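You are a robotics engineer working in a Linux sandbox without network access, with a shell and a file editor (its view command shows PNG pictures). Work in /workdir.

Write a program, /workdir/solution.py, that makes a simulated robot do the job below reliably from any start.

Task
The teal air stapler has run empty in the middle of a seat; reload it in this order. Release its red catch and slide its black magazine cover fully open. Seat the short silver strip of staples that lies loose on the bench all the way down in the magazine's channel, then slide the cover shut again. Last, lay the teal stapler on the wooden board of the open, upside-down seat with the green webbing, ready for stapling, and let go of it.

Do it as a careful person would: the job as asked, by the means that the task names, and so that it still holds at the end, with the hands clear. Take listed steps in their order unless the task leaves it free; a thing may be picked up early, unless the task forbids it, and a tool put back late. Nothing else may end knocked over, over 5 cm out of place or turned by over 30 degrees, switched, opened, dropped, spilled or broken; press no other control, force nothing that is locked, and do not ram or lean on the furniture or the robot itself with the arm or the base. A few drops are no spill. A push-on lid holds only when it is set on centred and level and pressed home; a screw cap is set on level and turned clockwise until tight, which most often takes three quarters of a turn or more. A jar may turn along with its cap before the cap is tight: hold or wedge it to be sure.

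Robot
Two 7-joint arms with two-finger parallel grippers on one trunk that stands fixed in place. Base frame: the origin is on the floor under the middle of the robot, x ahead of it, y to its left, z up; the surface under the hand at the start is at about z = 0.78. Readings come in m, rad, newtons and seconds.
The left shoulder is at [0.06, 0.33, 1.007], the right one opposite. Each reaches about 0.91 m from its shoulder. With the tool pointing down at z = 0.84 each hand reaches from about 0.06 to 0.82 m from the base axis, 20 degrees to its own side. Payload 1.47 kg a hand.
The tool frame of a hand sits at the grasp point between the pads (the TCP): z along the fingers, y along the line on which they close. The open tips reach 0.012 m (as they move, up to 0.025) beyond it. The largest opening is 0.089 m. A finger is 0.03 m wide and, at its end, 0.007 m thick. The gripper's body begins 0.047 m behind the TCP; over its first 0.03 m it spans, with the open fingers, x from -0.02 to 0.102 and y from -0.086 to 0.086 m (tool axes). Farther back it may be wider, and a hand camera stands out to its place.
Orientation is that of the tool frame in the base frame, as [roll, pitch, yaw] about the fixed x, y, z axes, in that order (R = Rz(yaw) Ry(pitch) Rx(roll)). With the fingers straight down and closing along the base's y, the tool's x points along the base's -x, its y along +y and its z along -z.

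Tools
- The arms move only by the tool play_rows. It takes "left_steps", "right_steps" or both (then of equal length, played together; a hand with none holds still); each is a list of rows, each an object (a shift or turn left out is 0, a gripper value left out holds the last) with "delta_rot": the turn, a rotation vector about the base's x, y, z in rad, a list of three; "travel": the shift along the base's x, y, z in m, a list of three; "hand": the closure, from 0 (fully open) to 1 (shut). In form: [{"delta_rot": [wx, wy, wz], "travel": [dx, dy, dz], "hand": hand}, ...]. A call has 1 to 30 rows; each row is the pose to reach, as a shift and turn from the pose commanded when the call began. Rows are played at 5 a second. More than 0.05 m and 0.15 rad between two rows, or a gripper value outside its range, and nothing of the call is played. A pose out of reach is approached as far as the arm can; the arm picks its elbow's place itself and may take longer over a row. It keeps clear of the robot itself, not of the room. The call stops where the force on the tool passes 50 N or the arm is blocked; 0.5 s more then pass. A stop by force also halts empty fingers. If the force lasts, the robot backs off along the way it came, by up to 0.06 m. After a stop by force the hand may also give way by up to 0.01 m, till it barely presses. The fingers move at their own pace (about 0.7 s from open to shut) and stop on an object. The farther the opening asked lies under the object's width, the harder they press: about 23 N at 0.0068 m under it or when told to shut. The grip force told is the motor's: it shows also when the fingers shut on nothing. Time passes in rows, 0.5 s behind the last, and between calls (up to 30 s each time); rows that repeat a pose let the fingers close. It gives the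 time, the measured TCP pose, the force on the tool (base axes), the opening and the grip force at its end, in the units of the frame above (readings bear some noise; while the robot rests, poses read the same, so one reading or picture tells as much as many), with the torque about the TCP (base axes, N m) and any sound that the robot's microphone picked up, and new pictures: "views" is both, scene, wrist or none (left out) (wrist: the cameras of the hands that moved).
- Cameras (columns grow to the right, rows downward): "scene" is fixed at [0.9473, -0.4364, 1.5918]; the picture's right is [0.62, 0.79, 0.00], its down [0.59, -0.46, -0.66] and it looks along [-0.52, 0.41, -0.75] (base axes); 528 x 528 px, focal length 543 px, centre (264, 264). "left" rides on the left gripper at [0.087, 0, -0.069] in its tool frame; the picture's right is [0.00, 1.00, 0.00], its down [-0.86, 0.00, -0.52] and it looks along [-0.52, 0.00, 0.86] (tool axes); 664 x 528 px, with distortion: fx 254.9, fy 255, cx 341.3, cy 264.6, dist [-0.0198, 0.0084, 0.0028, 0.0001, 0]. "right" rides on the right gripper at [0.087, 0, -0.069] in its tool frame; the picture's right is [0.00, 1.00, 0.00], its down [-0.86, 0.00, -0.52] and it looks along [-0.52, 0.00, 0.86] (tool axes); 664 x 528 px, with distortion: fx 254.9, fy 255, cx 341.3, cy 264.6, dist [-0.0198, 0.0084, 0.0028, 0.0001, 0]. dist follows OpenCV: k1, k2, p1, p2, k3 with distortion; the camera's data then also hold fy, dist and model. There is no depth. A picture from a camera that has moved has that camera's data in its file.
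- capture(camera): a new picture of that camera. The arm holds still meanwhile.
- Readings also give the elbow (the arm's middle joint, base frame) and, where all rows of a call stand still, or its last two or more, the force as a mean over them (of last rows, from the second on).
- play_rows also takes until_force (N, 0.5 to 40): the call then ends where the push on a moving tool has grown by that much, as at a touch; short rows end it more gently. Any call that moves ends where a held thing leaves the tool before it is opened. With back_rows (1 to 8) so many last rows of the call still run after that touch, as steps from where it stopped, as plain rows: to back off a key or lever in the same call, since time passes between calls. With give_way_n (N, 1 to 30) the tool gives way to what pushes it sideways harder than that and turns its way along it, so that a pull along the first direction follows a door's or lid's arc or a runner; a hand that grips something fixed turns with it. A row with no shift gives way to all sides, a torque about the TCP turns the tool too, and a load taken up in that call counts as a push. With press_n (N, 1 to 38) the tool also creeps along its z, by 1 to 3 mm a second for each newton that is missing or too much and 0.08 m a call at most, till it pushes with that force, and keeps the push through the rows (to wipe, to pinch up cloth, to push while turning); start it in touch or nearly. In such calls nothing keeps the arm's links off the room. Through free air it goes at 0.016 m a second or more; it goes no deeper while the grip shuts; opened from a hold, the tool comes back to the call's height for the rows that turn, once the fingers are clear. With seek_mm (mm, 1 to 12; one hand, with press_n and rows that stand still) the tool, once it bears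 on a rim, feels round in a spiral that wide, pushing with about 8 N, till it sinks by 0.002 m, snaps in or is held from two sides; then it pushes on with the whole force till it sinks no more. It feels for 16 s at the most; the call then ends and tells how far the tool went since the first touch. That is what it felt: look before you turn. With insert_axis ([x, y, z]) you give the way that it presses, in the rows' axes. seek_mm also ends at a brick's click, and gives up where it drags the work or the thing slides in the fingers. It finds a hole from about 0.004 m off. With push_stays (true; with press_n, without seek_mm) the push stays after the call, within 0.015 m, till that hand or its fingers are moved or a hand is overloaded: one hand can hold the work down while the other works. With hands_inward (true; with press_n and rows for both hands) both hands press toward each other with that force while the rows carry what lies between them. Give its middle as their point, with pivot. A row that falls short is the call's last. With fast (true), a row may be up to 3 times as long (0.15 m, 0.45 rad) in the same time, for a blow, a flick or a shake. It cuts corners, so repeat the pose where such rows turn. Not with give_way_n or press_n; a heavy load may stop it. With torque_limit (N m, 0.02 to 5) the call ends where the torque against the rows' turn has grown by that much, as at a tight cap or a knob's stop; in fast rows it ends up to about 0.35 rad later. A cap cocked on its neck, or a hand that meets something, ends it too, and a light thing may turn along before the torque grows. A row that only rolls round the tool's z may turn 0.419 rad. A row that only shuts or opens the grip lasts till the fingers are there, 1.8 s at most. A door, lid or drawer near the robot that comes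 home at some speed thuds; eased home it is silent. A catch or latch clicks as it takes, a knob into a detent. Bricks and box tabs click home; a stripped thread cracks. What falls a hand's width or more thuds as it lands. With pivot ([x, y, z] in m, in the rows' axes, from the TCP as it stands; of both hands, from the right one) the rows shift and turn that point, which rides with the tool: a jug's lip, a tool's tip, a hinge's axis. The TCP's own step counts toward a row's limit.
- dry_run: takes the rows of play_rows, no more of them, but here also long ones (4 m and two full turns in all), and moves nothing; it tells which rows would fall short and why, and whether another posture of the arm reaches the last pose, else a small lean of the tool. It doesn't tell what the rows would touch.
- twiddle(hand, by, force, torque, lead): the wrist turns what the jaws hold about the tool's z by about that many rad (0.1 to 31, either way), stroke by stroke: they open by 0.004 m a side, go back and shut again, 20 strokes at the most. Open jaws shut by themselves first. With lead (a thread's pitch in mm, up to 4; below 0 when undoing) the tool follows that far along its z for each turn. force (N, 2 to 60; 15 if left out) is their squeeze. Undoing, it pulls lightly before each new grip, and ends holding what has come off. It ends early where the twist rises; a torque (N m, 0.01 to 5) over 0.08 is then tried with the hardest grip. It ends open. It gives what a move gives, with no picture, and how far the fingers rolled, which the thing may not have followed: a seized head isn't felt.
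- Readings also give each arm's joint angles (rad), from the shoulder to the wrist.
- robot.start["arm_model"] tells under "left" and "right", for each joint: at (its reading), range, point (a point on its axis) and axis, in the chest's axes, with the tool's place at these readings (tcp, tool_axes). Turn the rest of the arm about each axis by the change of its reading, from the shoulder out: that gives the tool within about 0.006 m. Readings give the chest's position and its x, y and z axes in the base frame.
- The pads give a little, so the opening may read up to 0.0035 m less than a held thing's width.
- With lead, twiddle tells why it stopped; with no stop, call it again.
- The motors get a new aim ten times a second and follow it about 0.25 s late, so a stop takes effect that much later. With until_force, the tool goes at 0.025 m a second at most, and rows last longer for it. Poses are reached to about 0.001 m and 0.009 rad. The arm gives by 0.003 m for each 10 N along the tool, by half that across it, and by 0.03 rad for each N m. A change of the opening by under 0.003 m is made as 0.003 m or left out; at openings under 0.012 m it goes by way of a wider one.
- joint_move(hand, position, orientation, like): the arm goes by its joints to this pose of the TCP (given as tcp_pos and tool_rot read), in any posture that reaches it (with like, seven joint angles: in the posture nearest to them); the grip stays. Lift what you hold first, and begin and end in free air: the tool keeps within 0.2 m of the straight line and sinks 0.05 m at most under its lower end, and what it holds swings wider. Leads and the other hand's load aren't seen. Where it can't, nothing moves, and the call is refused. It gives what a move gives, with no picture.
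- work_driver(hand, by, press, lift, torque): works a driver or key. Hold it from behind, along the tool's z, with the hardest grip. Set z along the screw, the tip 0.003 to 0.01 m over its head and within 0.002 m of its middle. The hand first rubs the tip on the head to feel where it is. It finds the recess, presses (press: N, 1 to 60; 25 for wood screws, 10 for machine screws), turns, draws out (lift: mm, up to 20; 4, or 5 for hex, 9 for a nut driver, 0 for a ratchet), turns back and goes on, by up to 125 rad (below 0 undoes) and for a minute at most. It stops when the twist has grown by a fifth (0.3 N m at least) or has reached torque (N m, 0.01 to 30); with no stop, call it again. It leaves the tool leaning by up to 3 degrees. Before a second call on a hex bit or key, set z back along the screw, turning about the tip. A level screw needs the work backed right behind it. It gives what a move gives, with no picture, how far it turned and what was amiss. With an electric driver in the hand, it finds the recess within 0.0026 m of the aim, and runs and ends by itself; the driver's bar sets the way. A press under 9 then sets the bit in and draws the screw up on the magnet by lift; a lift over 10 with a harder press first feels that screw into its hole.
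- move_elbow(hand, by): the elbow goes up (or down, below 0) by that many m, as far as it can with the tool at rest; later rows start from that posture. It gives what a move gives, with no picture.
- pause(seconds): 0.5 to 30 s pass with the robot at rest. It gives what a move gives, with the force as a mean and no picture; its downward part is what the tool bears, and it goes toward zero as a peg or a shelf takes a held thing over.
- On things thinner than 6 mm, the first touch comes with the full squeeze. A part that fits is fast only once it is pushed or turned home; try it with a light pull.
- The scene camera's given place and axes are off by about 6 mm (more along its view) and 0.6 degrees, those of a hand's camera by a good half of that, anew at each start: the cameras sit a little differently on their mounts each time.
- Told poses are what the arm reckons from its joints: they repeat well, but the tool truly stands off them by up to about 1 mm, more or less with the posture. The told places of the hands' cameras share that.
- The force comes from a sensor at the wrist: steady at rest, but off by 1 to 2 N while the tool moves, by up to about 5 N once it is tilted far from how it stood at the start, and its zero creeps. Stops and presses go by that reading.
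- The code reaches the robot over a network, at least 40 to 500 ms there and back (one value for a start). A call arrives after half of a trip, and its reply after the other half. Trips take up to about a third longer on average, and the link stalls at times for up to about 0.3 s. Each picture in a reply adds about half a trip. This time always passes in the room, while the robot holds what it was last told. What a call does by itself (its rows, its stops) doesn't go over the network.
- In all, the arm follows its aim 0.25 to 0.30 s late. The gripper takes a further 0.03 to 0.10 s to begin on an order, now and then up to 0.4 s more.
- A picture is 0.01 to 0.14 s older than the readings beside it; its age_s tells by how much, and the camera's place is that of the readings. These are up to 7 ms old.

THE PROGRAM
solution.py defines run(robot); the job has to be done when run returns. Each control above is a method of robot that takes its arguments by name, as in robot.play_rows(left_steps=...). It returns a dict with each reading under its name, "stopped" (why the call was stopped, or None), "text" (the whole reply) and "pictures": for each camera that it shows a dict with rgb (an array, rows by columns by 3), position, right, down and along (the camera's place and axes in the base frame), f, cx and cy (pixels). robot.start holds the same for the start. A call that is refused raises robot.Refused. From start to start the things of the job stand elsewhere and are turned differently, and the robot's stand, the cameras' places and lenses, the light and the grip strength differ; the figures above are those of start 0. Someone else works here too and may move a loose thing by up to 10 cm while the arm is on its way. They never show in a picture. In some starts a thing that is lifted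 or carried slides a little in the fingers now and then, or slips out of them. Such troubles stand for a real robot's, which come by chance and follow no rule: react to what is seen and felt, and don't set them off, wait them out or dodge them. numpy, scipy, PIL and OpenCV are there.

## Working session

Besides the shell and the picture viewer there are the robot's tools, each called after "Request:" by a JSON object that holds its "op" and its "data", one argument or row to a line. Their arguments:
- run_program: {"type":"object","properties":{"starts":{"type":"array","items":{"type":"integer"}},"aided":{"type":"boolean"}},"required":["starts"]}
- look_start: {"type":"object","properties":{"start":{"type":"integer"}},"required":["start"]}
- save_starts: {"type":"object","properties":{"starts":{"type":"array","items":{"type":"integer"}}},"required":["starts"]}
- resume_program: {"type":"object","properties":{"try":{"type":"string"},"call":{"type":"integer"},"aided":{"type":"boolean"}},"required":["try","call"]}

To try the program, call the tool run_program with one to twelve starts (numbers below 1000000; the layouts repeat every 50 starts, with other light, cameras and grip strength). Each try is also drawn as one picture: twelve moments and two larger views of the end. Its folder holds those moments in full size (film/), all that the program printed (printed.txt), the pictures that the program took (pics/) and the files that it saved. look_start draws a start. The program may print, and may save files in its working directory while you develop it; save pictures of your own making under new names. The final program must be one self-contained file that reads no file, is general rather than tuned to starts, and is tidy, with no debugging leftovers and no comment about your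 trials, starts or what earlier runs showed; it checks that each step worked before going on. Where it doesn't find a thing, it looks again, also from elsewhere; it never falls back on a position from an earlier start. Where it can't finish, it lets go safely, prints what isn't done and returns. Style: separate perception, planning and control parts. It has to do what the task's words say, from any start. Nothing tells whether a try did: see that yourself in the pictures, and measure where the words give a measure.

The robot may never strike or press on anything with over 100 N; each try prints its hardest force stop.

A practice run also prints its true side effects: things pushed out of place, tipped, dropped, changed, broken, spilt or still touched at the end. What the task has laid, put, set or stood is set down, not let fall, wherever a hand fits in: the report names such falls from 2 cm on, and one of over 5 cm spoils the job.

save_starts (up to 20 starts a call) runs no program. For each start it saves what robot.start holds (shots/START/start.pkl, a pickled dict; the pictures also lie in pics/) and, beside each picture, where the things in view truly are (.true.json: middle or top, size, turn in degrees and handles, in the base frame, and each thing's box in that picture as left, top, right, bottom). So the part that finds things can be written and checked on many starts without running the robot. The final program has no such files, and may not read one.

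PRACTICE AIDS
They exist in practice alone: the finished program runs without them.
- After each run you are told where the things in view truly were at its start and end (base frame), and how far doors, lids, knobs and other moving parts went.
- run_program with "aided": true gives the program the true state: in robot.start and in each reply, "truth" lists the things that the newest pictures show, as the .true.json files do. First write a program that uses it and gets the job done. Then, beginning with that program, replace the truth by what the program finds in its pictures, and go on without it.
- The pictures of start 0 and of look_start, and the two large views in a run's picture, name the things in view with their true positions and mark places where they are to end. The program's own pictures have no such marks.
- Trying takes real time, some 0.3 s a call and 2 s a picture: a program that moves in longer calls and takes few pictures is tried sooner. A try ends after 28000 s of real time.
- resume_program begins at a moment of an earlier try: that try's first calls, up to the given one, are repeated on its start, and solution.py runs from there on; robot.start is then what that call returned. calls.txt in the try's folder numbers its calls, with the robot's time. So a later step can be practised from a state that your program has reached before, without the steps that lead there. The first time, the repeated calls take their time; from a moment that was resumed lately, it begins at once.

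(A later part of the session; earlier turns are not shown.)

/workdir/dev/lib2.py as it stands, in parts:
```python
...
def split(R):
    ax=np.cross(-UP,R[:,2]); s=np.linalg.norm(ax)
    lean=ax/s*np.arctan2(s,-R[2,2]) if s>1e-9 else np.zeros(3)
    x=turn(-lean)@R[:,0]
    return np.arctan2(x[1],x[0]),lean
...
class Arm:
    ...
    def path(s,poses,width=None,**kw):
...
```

Request:
{"op": "run_program", "data": {
  "starts": [30,31,32,33,34,35,36,37,38,39]
}}

```text
start 30: the program ran to its end; ended at 315 s after 157 calls; force stops 0; side effects: none; picture: runs/035_start30/film.png
truly, at the start (base frame, m): magazine cover middle [0.572, -0.162, 0.813], slid to 0.0 (shut 0.0, open 0.095); staple strip middle [0.61, -0.34, 0.783], turned -28.0 degrees; teal stapler magazine top [0.625, -0.164, 0.797], turned 177.0 degrees; air stapler middle [0.565, -0.11, 0.803], turned 177.0 degrees; board of the open seat top [0.524, 0.308, 0.85], turned -121.0 degrees; loose thread middle [0.419, 0.045, 0.781]; teal stapler catch middle [0.497, -0.134, 0.816], slid to -0.0 (shut 0.0, open 0.01); loose thread middle [0.528, 0.0, 0.781]; seat cover edge middle [0.519, 0.31, 0.841], its own corners [[0.455, 0.628, 0.882], [0.201, 0.213, 0.882], [0.59, 0.012, 0.885], [0.819, 0.388, 0.886]], 36% lying open; open seat middle [0.522, 0.305, 0.817], turned -121.0 degrees; stapler trigger middle [0.614, -0.128, 0.803], turned to -0.0 degrees (shut 0.0, open 17.0); seat wadding middle [0.329, 0.421, 0.841], its own corners [[0.405, 0.57, 0.852], [0.231, 0.3, 0.854], [0.231, 0.243, 0.829], [0.443, 0.589, 0.829]], 86% lying open
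truly, at the end (base frame, m): magazine cover middle [0.703, 0.262, 0.883], slid to -0.0 (shut 0.0, open 0.095); teal stapler magazine top [0.73, 0.307, 0.867], turned -121.0 degrees; air stapler middle [0.655, 0.28, 0.873], turned -121.0 degrees; board of the open seat top [0.524, 0.308, 0.85], turned -121.0 degrees; seat wadding middle [0.329, 0.421, 0.841], its own corners [[0.405, 0.57, 0.852], [0.231, 0.3, 0.854], [0.231, 0.243, 0.829], [0.443, 0.589, 0.829]], 86% lying open; seat cover edge middle [0.519, 0.31, 0.841], its own corners [[0.455, 0.628, 0.882], [0.201, 0.213, 0.882], [0.59, 0.012, 0.885], [0.819, 0.388, 0.886]], 37% lying open; open seat middle [0.522, 0.305, 0.817], turned -121.0 degrees; teal stapler catch middle [0.635, 0.214, 0.886], slid to 0.01 (shut 0.0, open 0.01); stapler trigger middle [0.694, 0.315, 0.873], turned to -0.0 degrees (shut 0.0, open 17.0); air hose middle [0.399, -0.14, 0.735]; flat screwdriver middle [0.717, -0.374, 0.791], turned 132.0 degrees; seat standing on its edge middle [0.601, -0.832, 1.022], turned -57.0 degrees
truly, parts that move: magazine cover slides from 0 (shut) to 95 (open) mm: 0 at the start, 0 to 95 on the way, -0 at the end; teal stapler catch slides from 0 (shut) to 10 (open) mm: -0 at the start, -0 to 10 on the way, 10 at the end; stapler trigger turns from 0 (shut) to 17 (open) degrees: -0 at the start, -0 to -0 on the way, -0 at the end
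Done: find the things.
Done: put the stapler where both hands reach it.
Done: release the catch.
Done: open the cover.
Done: seat the strip.
Done: shut the cover.
Done: lay the stapler on the board.

start 31: the program ran to its end; ended at 307 s after 142 calls; force stops 0; side effects: none; picture: runs/035_start31/film.png
truly, at the start (base frame, m): magazine cover middle [0.506, -0.218, 0.813], slid to 0.0 (shut 0.0, open 0.095); staple strip middle [0.66, -0.34, 0.783], turned -28.0 degrees; teal stapler magazine top [0.55, -0.189, 0.797], turned -147.0 degrees; air stapler middle [0.47, -0.181, 0.803], turned -147.0 degrees; board of the open seat top [0.574, 0.308, 0.85], turned -121.0 degrees; teal stapler catch middle [0.429, -0.24, 0.816], slid to -0.0 (shut 0.0, open 0.01); loose thread middle [0.469, 0.045, 0.781]; loose thread middle [0.731, -0.463, 0.781]; loose thread middle [0.578, 0.0, 0.781]; stapler trigger middle [0.52, -0.167, 0.803], turned to -0.0 degrees (shut 0.0, open 17.0); seat cover edge middle [0.569, 0.31, 0.841], its own corners [[0.505, 0.628, 0.882], [0.251, 0.213, 0.882], [0.64, 0.012, 0.885], [0.869, 0.388, 0.886]], 36% lying open; flat screwdriver middle [0.767, -0.374, 0.791], turned 132.0 degrees; seat standing on its edge middle [0.651, -0.832, 1.022], turned -57.0 degrees; open seat middle [0.572, 0.305, 0.817], turned -121.0 degrees; seat wadding middle [0.379, 0.421, 0.841], its own corners [[0.455, 0.57, 0.852], [0.281, 0.3, 0.854], [0.281, 0.243, 0.829], [0.493, 0.589, 0.829]], 86% lying open
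truly, at the end (base frame, m): magazine cover middle [0.75, 0.263, 0.883], slid to 0.0 (shut 0.0, open 0.095); teal stapler magazine top [0.776, 0.309, 0.867], turned -120.0 degrees; air stapler middle [0.701, 0.28, 0.873], turned -120.0 degrees; board of the open seat top [0.574, 0.308, 0.85], turned -121.0 degrees; seat wadding middle [0.379, 0.421, 0.841], its own corners [[0.455, 0.57, 0.852], [0.281, 0.3, 0.854], [0.281, 0.243, 0.829], [0.493, 0.589, 0.829]], 86% lying open; seat cover edge middle [0.569, 0.309, 0.84], its own corners [[0.505, 0.628, 0.882], [0.254, 0.213, 0.882], [0.634, 0.016, 0.884], [0.869, 0.388, 0.886]], 40% lying open; open seat middle [0.572, 0.305, 0.817], turned -121.0 degrees; teal stapler catch middle [0.682, 0.214, 0.886], slid to 0.01 (shut 0.0, open 0.01); stapler trigger middle [0.739, 0.315, 0.873], turned to -0.0 degrees (shut 0.0, open 17.0); loose thread middle [0.731, -0.463, 0.781]
truly, parts that move: magazine cover slides from 0 (shut) to 95 (open) mm: 0 at the start, 0 to 95 on the way, 0 at the end; teal stapler catch slides from 0 (shut) to 10 (open) mm: -0 at the start, -0 to 10 on the way, 10 at the end; stapler trigger turns from 0 (shut) to 17 (open) degrees: -0 at the start, -0 to -0 on the way, -0 at the end
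Done: find the things.
Done: put the stapler where both hands reach it.
Done: release the catch.
Done: open the cover.
Done: seat the strip.
Done: shut the cover.
Done: lay the stapler on the board.

start 32: the program ran to its end; ended at 291 s after 157 calls; force stops 0; side effects: none; picture: runs/035_start32/film.png
truly, at the start (base frame, m): magazine cover middle [0.441, -0.192, 0.813], slid to 0.0 (shut 0.0, open 0.095); staple strip middle [0.61, -0.34, 0.783], turned -28.0 degrees; teal stapler magazine top [0.493, -0.189, 0.797], turned -176.0 degrees; air stapler middle [0.428, -0.142, 0.803], turned -176.0 degrees; board of the open seat top [0.524, 0.308, 0.85], turned -121.0 degrees; loose thread middle [0.419, 0.045, 0.781]; loose thread middle [0.528, 0.0, 0.781]; teal stapler catch middle [0.363, -0.173, 0.816], slid to -0.0 (shut 0.0, open 0.01); stapler trigger middle [0.479, -0.154, 0.803], turned to -0.0 degrees (shut 0.0, open 17.0); seat cover edge middle [0.519, 0.31, 0.841], its own corners [[0.455, 0.628, 0.882], [0.201, 0.213, 0.882], [0.59, 0.012, 0.885], [0.819, 0.388, 0.886]], 36% lying open; open seat middle [0.522, 0.305, 0.817], turned -121.0 degrees; seat wadding middle [0.329, 0.421, 0.841], its own corners [[0.405, 0.57, 0.852], [0.231, 0.3, 0.854], [0.231, 0.243, 0.829], [0.443, 0.589, 0.829]], 86% lying open
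truly, at the end (base frame, m): magazine cover middle [0.705, 0.261, 0.883], slid to 0.0 (shut 0.0, open 0.095); teal stapler magazine top [0.731, 0.306, 0.867], turned -121.0 degrees; air stapler middle [0.656, 0.279, 0.873], turned -121.0 degrees; board of the open seat top [0.524, 0.308, 0.85], turned -121.0 degrees; seat wadding middle [0.329, 0.421, 0.841], its own corners [[0.405, 0.57, 0.852], [0.231, 0.3, 0.854], [0.231, 0.243, 0.829], [0.443, 0.589, 0.829]], 86% lying open; seat cover edge middle [0.518, 0.309, 0.84], its own corners [[0.455, 0.628, 0.882], [0.207, 0.212, 0.883], [0.582, 0.016, 0.883], [0.819, 0.388, 0.886]], 41% lying open; open seat middle [0.522, 0.305, 0.817], turned -121.0 degrees; teal stapler catch middle [0.636, 0.213, 0.886], slid to 0.01 (shut 0.0, open 0.01); stapler trigger middle [0.695, 0.314, 0.873], turned to -0.0 degrees (shut 0.0, open 17.0); flat screwdriver middle [0.717, -0.374, 0.791], turned 132.0 degrees; seat standing on its edge middle [0.601, -0.832, 1.022], turned -57.0 degrees; air hose middle [0.382, -0.124, 0.711]
truly, parts that move: magazine cover slides from 0 (shut) to 95 (open) mm: 0 at the start, 0 to 95 on the way, 0 at the end; teal stapler catch slides from 0 (shut) to 10 (open) mm: -0 at the start, -0 to 10 on the way, 10 at the end; stapler trigger turns from 0 (shut) to 17 (open) degrees: -0 at the start, -0 to -0 on the way, -0 at the end
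Done: find the things.
The stapler slipped out of the hand.
Done: put the stapler where both hands reach it.
Done: release the catch.
Done: open the cover.
Done: seat the strip.
Done: shut the cover.
Done: lay the stapler on the board.

start 33: the program ran to its end; ended at 302 s after 158 calls; force stops 0; side effects: none; picture: runs/035_start33/film.png
truly, at the start (base frame, m): magazine cover middle [0.493, -0.414, 0.813], slid to 0.0 (shut 0.0, open 0.095); staple strip middle [0.66, -0.39, 0.783], turned -28.0 degrees; teal stapler magazine top [0.499, -0.362, 0.797], turned -96.0 degrees; air stapler middle [0.441, -0.418, 0.803], turned -96.0 degrees; board of the open seat top [0.574, 0.258, 0.85], turned -121.0 degrees; teal stapler catch middle [0.461, -0.487, 0.816], slid to -0.0 (shut 0.0, open 0.01); loose thread middle [0.469, -0.005, 0.781]; loose thread middle [0.578, -0.05, 0.781]; stapler trigger middle [0.462, -0.37, 0.803], turned to -0.0 degrees (shut 0.0, open 17.0); seat cover edge middle [0.569, 0.26, 0.841], its own corners [[0.505, 0.578, 0.882], [0.251, 0.163, 0.882], [0.64, -0.038, 0.885], [0.869, 0.338, 0.886]], 36% lying open; open seat middle [0.572, 0.255, 0.817], turned -121.0 degrees
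truly, at the end (base frame, m): magazine cover middle [0.75, 0.211, 0.883], slid to 0.0001 (shut 0.0, open 0.095); teal stapler magazine top [0.777, 0.256, 0.867], turned -121.0 degrees; air stapler middle [0.701, 0.229, 0.873], turned -121.0 degrees; board of the open seat top [0.574, 0.258, 0.85], turned -121.0 degrees; seat wadding middle [0.379, 0.371, 0.841], its own corners [[0.455, 0.52, 0.852], [0.281, 0.25, 0.854], [0.281, 0.193, 0.829], [0.492, 0.539, 0.829]], 86% lying open; seat cover edge middle [0.569, 0.26, 0.84], its own corners [[0.505, 0.578, 0.882], [0.25, 0.163, 0.881], [0.64, -0.032, 0.885], [0.869, 0.338, 0.886]], 36% lying open; open seat middle [0.572, 0.255, 0.817], turned -121.0 degrees; teal stapler catch middle [0.682, 0.162, 0.886], slid to 0.0093 (shut 0.0, open 0.01); stapler trigger middle [0.74, 0.263, 0.873], turned to -0.0 degrees (shut 0.0, open 17.0); loose thread middle [0.731, -0.513, 0.781]; air hose middle [0.427, -0.162, 0.713]
truly, parts that move: magazine cover slides from 0 (shut) to 95 (open) mm: 0 at the start, 0 to 95 on the way, 0.1 at the end; teal stapler catch slides from 0 (shut) to 10 (open) mm: -0 at the start, -0 to 10 on the way, 9.3 at the end; stapler trigger turns from 0 (shut) to 17 (open) degrees: -0 at the start, -0 to -0 on the way, -0 at the end
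Done: find the things.
Done: put the stapler where both hands reach it.
Done: release the catch.
Done: open the cover.
Done: seat the strip.
Done: shut the cover.
The stapler slipped out of the hand.
Done: lay the stapler on the board.

start 34: the program ran to its end; ended at 293 s after 142 calls; force stops 0; side effects: none; picture: runs/035_start34/film.png
truly, at the start (base frame, m): magazine cover middle [0.472, -0.197, 0.813], slid to 0.0 (shut 0.0, open 0.095); staple strip middle [0.66, -0.29, 0.783], turned -28.0 degrees; teal stapler magazine top [0.524, -0.193, 0.797], turned -176.0 degrees; air stapler middle [0.459, -0.147, 0.803], turned -176.0 degrees; board of the open seat top [0.574, 0.358, 0.85], turned -121.0 degrees; loose thread middle [0.47, 0.095, 0.781]; loose thread middle [0.578, 0.05, 0.781]; teal stapler catch middle [0.394, -0.178, 0.816], slid to -0.0 (shut 0.0, open 0.01); seat cover edge middle [0.569, 0.36, 0.841], its own corners [[0.505, 0.678, 0.882], [0.251, 0.263, 0.882], [0.64, 0.062, 0.885], [0.869, 0.438, 0.886]], 36% lying open; stapler trigger middle [0.509, -0.159, 0.803], turned to -0.0 degrees (shut 0.0, open 17.0); open seat middle [0.572, 0.355, 0.817], turned -121.0 degrees; seat wadding middle [0.379, 0.471, 0.841], its own corners [[0.455, 0.62, 0.852], [0.281, 0.35, 0.854], [0.281, 0.293, 0.829], [0.493, 0.639, 0.829]], 86% lying open; loose thread middle [0.799, 0.145, 0.781]
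truly, at the end (base frame, m): magazine cover middle [0.752, 0.313, 0.883], slid to 0.0 (shut 0.0, open 0.095); teal stapler magazine top [0.779, 0.358, 0.867], turned -121.0 degrees; air stapler middle [0.704, 0.331, 0.873], turned -121.0 degrees; board of the open seat top [0.574, 0.358, 0.85], turned -121.0 degrees; seat wadding middle [0.379, 0.471, 0.841], its own corners [[0.455, 0.62, 0.852], [0.281, 0.35, 0.854], [0.281, 0.293, 0.829], [0.493, 0.639, 0.829]], 86% lying open; seat cover edge middle [0.569, 0.36, 0.84], its own corners [[0.505, 0.678, 0.882], [0.254, 0.263, 0.882], [0.634, 0.066, 0.884], [0.869, 0.438, 0.886]], 39% lying open; open seat middle [0.572, 0.355, 0.817], turned -121.0 degrees; teal stapler catch middle [0.684, 0.265, 0.886], slid to 0.01 (shut 0.0, open 0.01); stapler trigger middle [0.743, 0.366, 0.873], turned to -0.0 degrees (shut 0.0, open 17.0); seat standing on its edge middle [0.651, -0.782, 1.022], turned -57.0 degrees
truly, parts that move: magazine cover slides from 0 (shut) to 95 (open) mm: 0 at the start, 0 to 95 on the way, 0 at the end; teal stapler catch slides from 0 (shut) to 10 (open) mm: -0 at the start, -0 to 10 on the way, 10 at the end; stapler trigger turns from 0 (shut) to 17 (open) degrees: -0 at the start, -0 to -0 on the way, -0 at the end
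Done: find the things.
Done: put the stapler where both hands reach it.
Done: release the catch.
Done: open the cover.
Done: seat the strip.
Done: shut the cover.
Done: lay the stapler on the board.

start 35: the program ran to its end; ended at 286 s after 142 calls; force stops 0; side effects: none; picture: runs/035_start35/film.png
truly, at the start (base frame, m): magazine cover middle [0.505, -0.266, 0.813], slid to 0.0 (shut 0.0, open 0.095); staple strip middle [0.66, -0.29, 0.783], turned -28.0 degrees; teal stapler magazine top [0.507, -0.214, 0.797], turned -92.0 degrees; air stapler middle [0.454, -0.274, 0.803], turned -92.0 degrees; board of the open seat top [0.574, 0.358, 0.85], turned -121.0 degrees; teal stapler catch middle [0.479, -0.342, 0.816], slid to -0.0 (shut 0.0, open 0.01); loose thread middle [0.47, 0.095, 0.781]; stapler trigger middle [0.471, -0.225, 0.803], turned to -0.0 degrees (shut 0.0, open 17.0); loose thread middle [0.578, 0.05, 0.781]; loose thread middle [0.731, -0.413, 0.781]; seat standing on its edge middle [0.651, -0.782, 1.022], turned -57.0 degrees; flat screwdriver middle [0.767, -0.324, 0.791], turned 132.0 degrees; seat cover edge middle [0.569, 0.36, 0.841], its own corners [[0.505, 0.678, 0.882], [0.251, 0.263, 0.882], [0.64, 0.062, 0.885], [0.869, 0.438, 0.886]], 36% lying open; open seat middle [0.572, 0.355, 0.817], turned -121.0 degrees; loose thread middle [0.739, 0.05, 0.781]
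truly, at the end (base frame, m): magazine cover middle [0.752, 0.312, 0.883], slid to 0.0 (shut 0.0, open 0.095); teal stapler magazine top [0.779, 0.357, 0.867], turned -120.0 degrees; air stapler middle [0.703, 0.329, 0.873], turned -120.0 degrees; board of the open seat top [0.574, 0.358, 0.85], turned -121.0 degrees; seat wadding middle [0.379, 0.471, 0.841], its own corners [[0.455, 0.62, 0.852], [0.281, 0.35, 0.854], [0.281, 0.293, 0.829], [0.493, 0.639, 0.829]], 86% lying open; seat cover edge middle [0.571, 0.363, 0.84], its own corners [[0.505, 0.678, 0.882], [0.249, 0.264, 0.881], [0.642, 0.068, 0.885], [0.869, 0.438, 0.886]], 38% lying open; open seat middle [0.572, 0.355, 0.817], turned -121.0 degrees; teal stapler catch middle [0.684, 0.263, 0.886], slid to 0.01 (shut 0.0, open 0.01); stapler trigger middle [0.742, 0.364, 0.873], turned to -0.0 degrees (shut 0.0, open 17.0); seat standing on its edge middle [0.651, -0.782, 1.022], turned -57.0 degrees
truly, parts that move: magazine cover slides from 0 (shut) to 95 (open) mm: 0 at the start, 0 to 95 on the way, 0 at the end; teal stapler catch slides from 0 (shut) to 10 (open) mm: -0 at the start, -0 to 10 on the way, 10 at the end; stapler trigger turns from 0 (shut) to 17 (open) degrees: -0 at the start, -0 to -0 on the way, -0 at the end
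Done: find the things.
Done: put the stapler where both hands reach it.
Done: release the catch.
Done: open the cover.
Done: seat the strip.
Done: shut the cover.
Done: lay the stapler on the board.

start 36: the program ran to its end; ended at 311 s after 141 calls; force stops 0; side effects: none; picture: runs/035_start36/film.png
truly, at the start (base frame, m): magazine cover middle [0.517, -0.274, 0.813], slid to 0.0 (shut 0.0, open 0.095); staple strip middle [0.66, -0.39, 0.783], turned -28.0 degrees; teal stapler magazine top [0.548, -0.231, 0.797], turned -126.0 degrees; air stapler middle [0.47, -0.251, 0.803], turned -126.0 degrees; board of the open seat top [0.574, 0.258, 0.85], turned -121.0 degrees; teal stapler catch middle [0.452, -0.321, 0.816], slid to -0.0 (shut 0.0, open 0.01); loose thread middle [0.469, -0.005, 0.781]; loose thread middle [0.578, -0.05, 0.781]; stapler trigger middle [0.512, -0.22, 0.803], turned to -0.0 degrees (shut 0.0, open 17.0); seat cover edge middle [0.569, 0.26, 0.841], its own corners [[0.505, 0.578, 0.882], [0.251, 0.163, 0.882], [0.64, -0.038, 0.885], [0.869, 0.338, 0.886]], 36% lying open; open seat middle [0.572, 0.255, 0.817], turned -121.0 degrees; loose thread middle [0.731, -0.513, 0.781]; loose thread middle [0.739, -0.05, 0.781]; flat screwdriver middle [0.767, -0.424, 0.791], turned 132.0 degrees; loose thread middle [0.789, -0.297, 0.781]; seat wadding middle [0.379, 0.371, 0.841], its own corners [[0.455, 0.52, 0.852], [0.281, 0.25, 0.854], [0.281, 0.193, 0.829], [0.493, 0.539, 0.829]], 86% lying open
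truly, at the end (base frame, m): magazine cover middle [0.752, 0.214, 0.883], slid to 0.0 (shut 0.0, open 0.095); teal stapler magazine top [0.778, 0.26, 0.867], turned -121.0 degrees; air stapler middle [0.703, 0.232, 0.873], turned -121.0 degrees; board of the open seat top [0.574, 0.258, 0.85], turned -121.0 degrees; seat wadding middle [0.379, 0.371, 0.841], its own corners [[0.455, 0.52, 0.852], [0.281, 0.25, 0.854], [0.281, 0.193, 0.829], [0.493, 0.539, 0.829]], 86% lying open; seat cover edge middle [0.569, 0.26, 0.84], its own corners [[0.505, 0.578, 0.882], [0.253, 0.163, 0.882], [0.633, -0.034, 0.883], [0.869, 0.338, 0.886]], 39% lying open; open seat middle [0.572, 0.255, 0.817], turned -121.0 degrees; teal stapler catch middle [0.684, 0.166, 0.886], slid to 0.01 (shut 0.0, open 0.01); stapler trigger middle [0.742, 0.267, 0.873], turned to -0.0 degrees (shut 0.0, open 17.0); air hose middle [0.434, -0.174, 0.71]
truly, parts that move: magazine cover slides from 0 (shut) to 95 (open) mm: 0 at the start, 0 to 95 on the way, 0 at the end; teal stapler catch slides from 0 (shut) to 10 (open) mm: -0 at the start, -0 to 10 on the way, 10 at the end; stapler trigger turns from 0 (shut) to 17 (open) degrees: -0 at the start, -0 to -0 on the way, -0 at the end
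Done: find the things.
Done: put the stapler where both hands reach it.
Done: release the catch.
Done: open the cover.
Done: seat the strip.
Done: shut the cover.
Done: lay the stapler on the board.

start 37: the program ran to its end; ended at 314 s after 144 calls; force stops 0; side effects: none; picture: runs/035_start37/film.png
truly, at the start (base frame, m): magazine cover middle [0.554, -0.257, 0.813], slid to 0.0 (shut 0.0, open 0.095); staple strip middle [0.66, -0.29, 0.783], turned -28.0 degrees; teal stapler magazine top [0.55, -0.205, 0.797], turned -86.0 degrees; air stapler middle [0.504, -0.271, 0.803], turned -86.0 degrees; board of the open seat top [0.574, 0.358, 0.85], turned -121.0 degrees; teal stapler catch middle [0.536, -0.335, 0.816], slid to -0.0 (shut 0.0, open 0.01); loose thread middle [0.47, 0.095, 0.781]; loose thread middle [0.578, 0.05, 0.781]; stapler trigger middle [0.516, -0.22, 0.803], turned to -0.0 degrees (shut 0.0, open 17.0); seat cover edge middle [0.569, 0.36, 0.841], its own corners [[0.505, 0.678, 0.882], [0.251, 0.263, 0.882], [0.64, 0.062, 0.885], [0.869, 0.438, 0.886]], 36% lying open; open seat middle [0.572, 0.355, 0.817], turned -121.0 degrees; loose thread middle [0.731, -0.413, 0.781]
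truly, at the end (base frame, m): magazine cover middle [0.75, 0.314, 0.883], slid to 0.0 (shut 0.0, open 0.095); teal stapler magazine top [0.777, 0.36, 0.867], turned -120.0 degrees; air stapler middle [0.701, 0.332, 0.873], turned -120.0 degrees; board of the open seat top [0.574, 0.358, 0.85], turned -121.0 degrees; seat wadding middle [0.379, 0.471, 0.841], its own corners [[0.455, 0.62, 0.852], [0.281, 0.35, 0.854], [0.281, 0.293, 0.829], [0.493, 0.639, 0.829]], 86% lying open; seat cover edge middle [0.57, 0.361, 0.841], its own corners [[0.505, 0.678, 0.882], [0.248, 0.263, 0.881], [0.641, 0.062, 0.885], [0.869, 0.438, 0.886]], 35% lying open; open seat middle [0.572, 0.355, 0.817], turned -121.0 degrees; teal stapler catch middle [0.683, 0.265, 0.886], slid to 0.01 (shut 0.0, open 0.01); stapler trigger middle [0.74, 0.367, 0.873], turned to -0.0 degrees (shut 0.0, open 17.0); loose thread middle [0.731, -0.413, 0.781]; seat standing on its edge middle [0.651, -0.782, 1.022], turned -57.0 degrees
truly, parts that move: magazine cover slides from 0 (shut) to 95 (open) mm: 0 at the start, 0 to 95 on the way, 0 at the end; teal stapler catch slides from 0 (shut) to 10 (open) mm: -0 at the start, -0 to 10 on the way, 10 at the end; stapler trigger turns from 0 (shut) to 17 (open) degrees: -0 at the start, -0 to -0 on the way, -0 at the end
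Done: find the things.
Done: put the stapler where both hands reach it.
Done: release the catch.
Done: open the cover.
Done: seat the strip.
Done: shut the cover.
Done: lay the stapler on the board.

start 38: the program ran to its end; ended at 293 s after 158 calls; force stops 0; side effects: none; picture: runs/035_start38/film.png
truly, at the start (base frame, m): magazine cover middle [0.503, -0.355, 0.813], slid to 0.0 (shut 0.0, open 0.095); staple strip middle [0.61, -0.39, 0.783], turned -28.0 degrees; teal stapler magazine top [0.506, -0.302, 0.797], turned -93.0 degrees; air stapler middle [0.452, -0.362, 0.803], turned -93.0 degrees; board of the open seat top [0.524, 0.258, 0.85], turned -121.0 degrees; loose thread middle [0.419, -0.005, 0.781]; loose thread middle [0.528, -0.05, 0.781]; loose thread middle [0.689, -0.05, 0.781]; teal stapler catch middle [0.475, -0.43, 0.816], slid to -0.0 (shut 0.0, open 0.01); stapler trigger middle [0.47, -0.313, 0.803], turned to -0.0 degrees (shut 0.0, open 17.0); seat cover edge middle [0.519, 0.26, 0.841], its own corners [[0.455, 0.578, 0.882], [0.201, 0.163, 0.882], [0.59, -0.038, 0.885], [0.819, 0.338, 0.886]], 36% lying open; open seat middle [0.522, 0.255, 0.817], turned -121.0 degrees; seat standing on its edge middle [0.601, -0.882, 1.022], turned -57.0 degrees; loose thread middle [0.681, -0.513, 0.781]
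truly, at the end (base frame, m): magazine cover middle [0.702, 0.213, 0.883], slid to 0.0 (shut 0.0, open 0.095); teal stapler magazine top [0.728, 0.259, 0.867], turned -120.0 degrees; air stapler middle [0.653, 0.23, 0.873], turned -120.0 degrees; board of the open seat top [0.524, 0.258, 0.85], turned -121.0 degrees; seat wadding middle [0.329, 0.371, 0.841], its own corners [[0.405, 0.52, 0.852], [0.231, 0.25, 0.854], [0.231, 0.193, 0.829], [0.443, 0.539, 0.829]], 86% lying open; seat cover edge middle [0.519, 0.26, 0.841], its own corners [[0.455, 0.578, 0.882], [0.201, 0.163, 0.882], [0.59, -0.037, 0.885], [0.819, 0.338, 0.886]], 36% lying open; open seat middle [0.522, 0.255, 0.817], turned -121.0 degrees; stapler trigger middle [0.691, 0.265, 0.873], turned to -0.0 degrees (shut 0.0, open 17.0); teal stapler catch middle [0.635, 0.164, 0.886], slid to 0.01 (shut 0.0, open 0.01); air hose middle [0.377, -0.161, 0.725]; flat screwdriver middle [0.717, -0.424, 0.791], turned 132.0 degrees
truly, parts that move: magazine cover slides from 0 (shut) to 95 (open) mm: 0 at the start, 0 to 95 on the way, 0 at the end; teal stapler catch slides from 0 (shut) to 10 (open) mm: -0 at the start, -0 to 10 on the way, 10 at the end; stapler trigger turns from 0 (shut) to 17 (open) degrees: -0 at the start, -0 to -0 on the way, -0 at the end
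Done: find the things.
Done: put the stapler where both hands reach it.
Done: release the catch.
Done: open the cover.
Done: seat the strip.
Done: shut the cover.
Done: lay the stapler on the board.

start 39: the program ran to its end; ended at 294 s after 139 calls; force stops 0; side effects: none; picture: runs/035_start39/film.png
truly, at the start (base frame, m): magazine cover middle [0.48, -0.34, 0.813], slid to 0.0 (shut 0.0, open 0.095); staple strip middle [0.61, -0.34, 0.783], turned -28.0 degrees; teal stapler magazine top [0.463, -0.29, 0.797], turned -71.0 degrees; air stapler middle [0.434, -0.365, 0.803], turned -71.0 degrees; board of the open seat top [0.524, 0.308, 0.85], turned -121.0 degrees; loose thread middle [0.419, 0.045, 0.781]; teal stapler catch middle [0.481, -0.42, 0.816], slid to -0.0 (shut 0.0, open 0.01); loose thread middle [0.528, 0.0, 0.781]; stapler trigger middle [0.433, -0.313, 0.803], turned to -0.0 degrees (shut 0.0, open 17.0); seat standing on its edge middle [0.602, -0.832, 1.022], turned -57.0 degrees; seat cover edge middle [0.519, 0.31, 0.841], its own corners [[0.455, 0.628, 0.882], [0.201, 0.213, 0.882], [0.59, 0.012, 0.885], [0.819, 0.388, 0.886]], 36% lying open; open seat middle [0.522, 0.305, 0.817], turned -121.0 degrees; loose thread middle [0.681, -0.463, 0.781]; loose thread middle [0.749, 0.095, 0.781]
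truly, at the end (base frame, m): magazine cover middle [0.703, 0.262, 0.883], slid to 0.0 (shut 0.0, open 0.095); teal stapler magazine top [0.729, 0.308, 0.867], turned -120.0 degrees; air stapler middle [0.654, 0.28, 0.873], turned -120.0 degrees; board of the open seat top [0.524, 0.308, 0.85], turned -121.0 degrees; seat wadding middle [0.329, 0.421, 0.841], its own corners [[0.405, 0.57, 0.852], [0.231, 0.3, 0.854], [0.231, 0.243, 0.829], [0.442, 0.589, 0.829]], 86% lying open; seat cover edge middle [0.519, 0.311, 0.841], its own corners [[0.455, 0.628, 0.882], [0.199, 0.213, 0.881], [0.591, 0.013, 0.885], [0.819, 0.388, 0.886]], 34% lying open; open seat middle [0.522, 0.305, 0.817], turned -121.0 degrees; teal stapler catch middle [0.635, 0.213, 0.886], slid to 0.01 (shut 0.0, open 0.01); stapler trigger middle [0.692, 0.315, 0.873], turned to -0.0 degrees (shut 0.0, open 17.0); loose thread middle [0.681, -0.463, 0.781]; flat screwdriver middle [0.717, -0.374, 0.791], turned 132.0 degrees; seat standing on its edge middle [0.602, -0.832, 1.022], turned -57.0 degrees; air hose middle [0.375, -0.115, 0.726]
truly, parts that move: magazine cover slides from 0 (shut) to 95 (open) mm: 0 at the start, 0 to 95 on the way, 0 at the end; teal stapler catch slides from 0 (shut) to 10 (open) mm: -0 at the start, -0 to 10 on the way, 10 at the end; stapler trigger turns from 0 (shut) to 17 (open) degrees: -0 at the start, -0 to -0 on the way, -0 at the end
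Done: find the things.
Done: put the stapler where both hands reach it.
Done: release the catch.
Done: open the cover.
Done: seat the strip.
Done: shut the cover.
Done: lay the stapler on the board.
```

```bash
cd /workdir && cp solution.py dev/final_v2.py && cat > dev/check.py <<'EOF'
import sys,glob,os
from PIL import Image,ImageDraw
runs=sorted(glob.glob('/workdir/runs/'+sys.argv[1]+'_start*'))
W,H=250,190
out=Image.new('RGB',(W*5,H*2*((len(runs)+4)//5)))
for i,d in enumerate(runs):
    pics=sorted(p for p in glob.glob(d+'/pics/*.png') if 'scene' not in p)
    k=[j for j in range(2,len(pics)) if 'right' in pics[j] and 'left' in pics[j-1] and 'left' in pics[j-2]]
    j=k[-1] if len(k)==1 else k[0]
    r=[]
    for p in pics[j:]:
        if 'left' in p: break
        r.append(p)
    for row,p in enumerate((r[0],r[-1])):
        im=Image.open(p).convert('RGB').crop((200,130,500,358)).resize((W,H),Image.LANCZOS)
        ImageDraw.Draw(im).text((3,3),d.split('start')[-1]+' '+os.path.basename(p)[:3],fill='yellow')
        out.paste(im,(W*(i%5),H*(2*(i//5)+row)))
out.save('/workdir/dev/check.png')
EOF
python3 dev/check.py 035
```

```text
(no output)
```

View /workdir/dev/check.png

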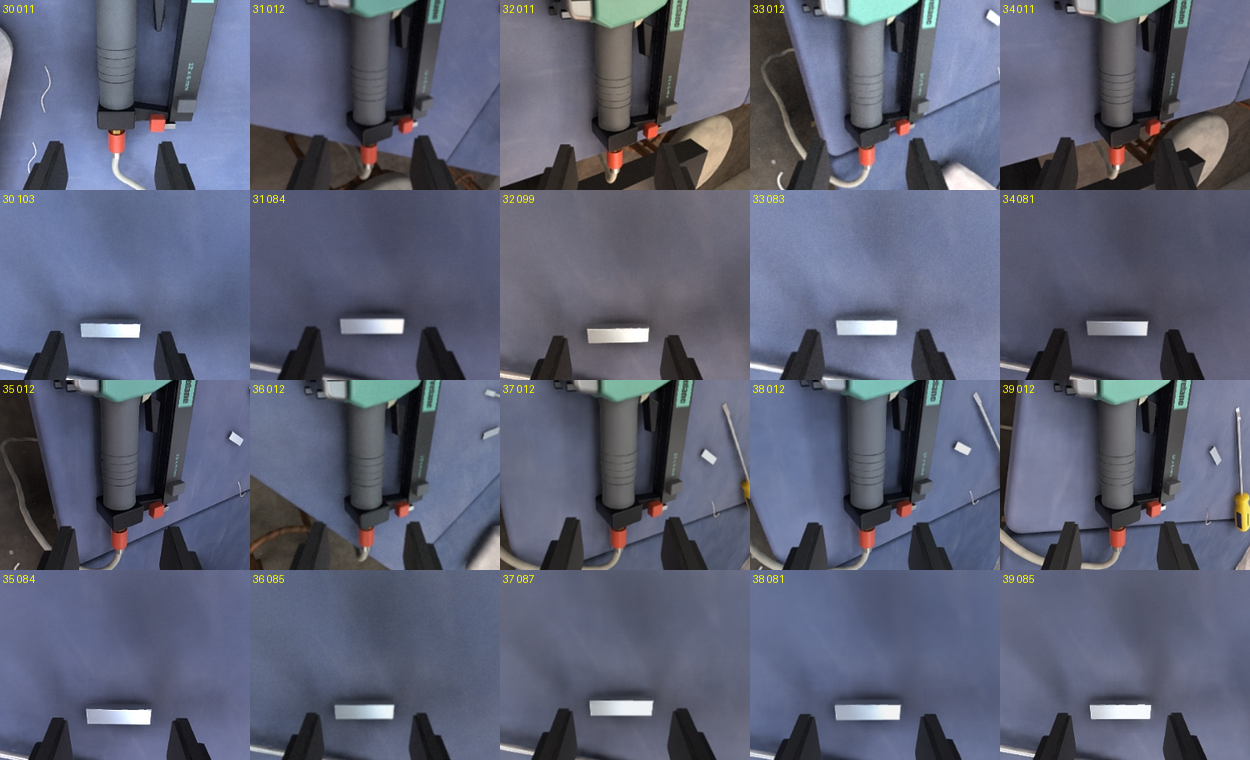

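```bash
cd /workdir && sed -i 's/j=k\[-1\] if len(k)==1 else k\[0\]/j=k[1]/; s/crop((200,130,500,358))/crop((230,110,500,315))/' dev/check.py && python3 dev/check.py 035
```

```text
(no output)
```

View /workdir/dev/check.png

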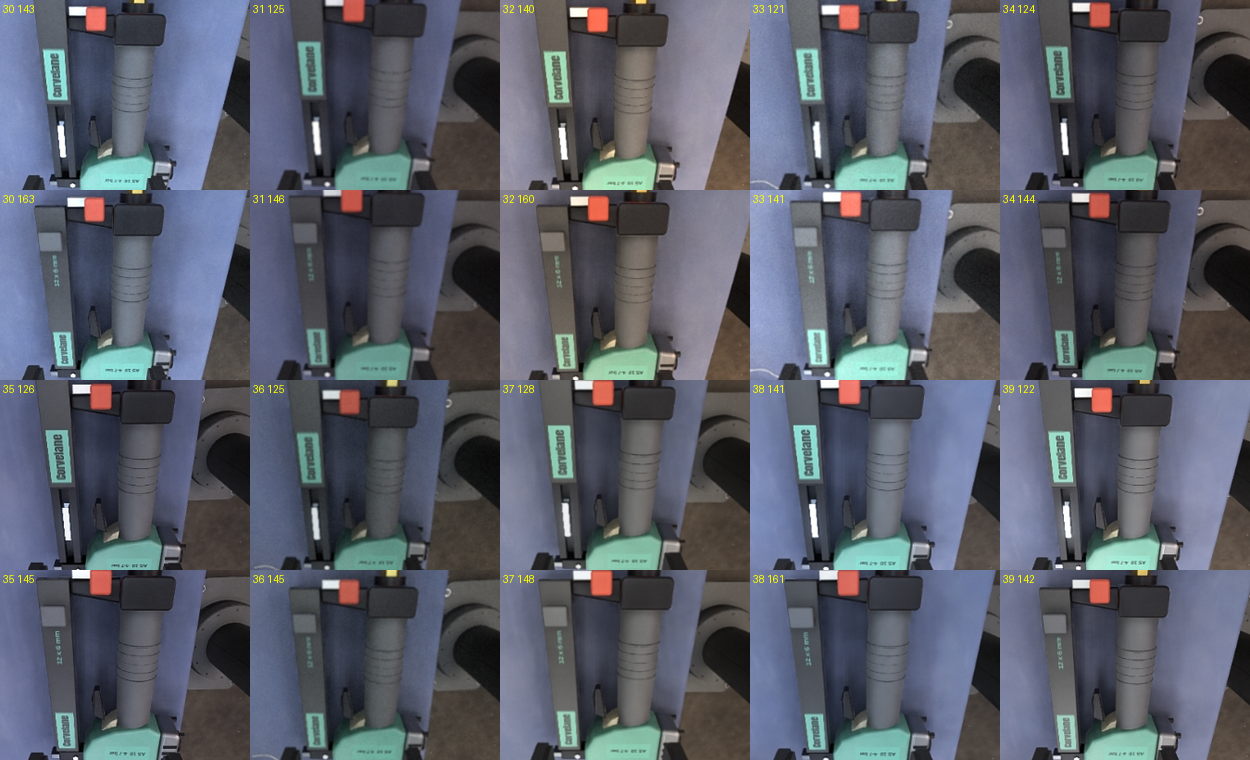

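```bash
cd /workdir && head -5 runs/035_start32/calls.txt | cut -c1-200; grep -n -i -B2 -A1 "left the tool" runs/035_start32/calls.txt runs/035_start33/calls.txt | cut -c1-240; ls runs/035_start33
```

```text
1 0.1 s capture
2 0.2 s capture
3 0.3 s capture
4 4.2 s play_rows
5 4.3 s capture
calls.txt
film
film.png
pics
printed.txt
solution.py
```

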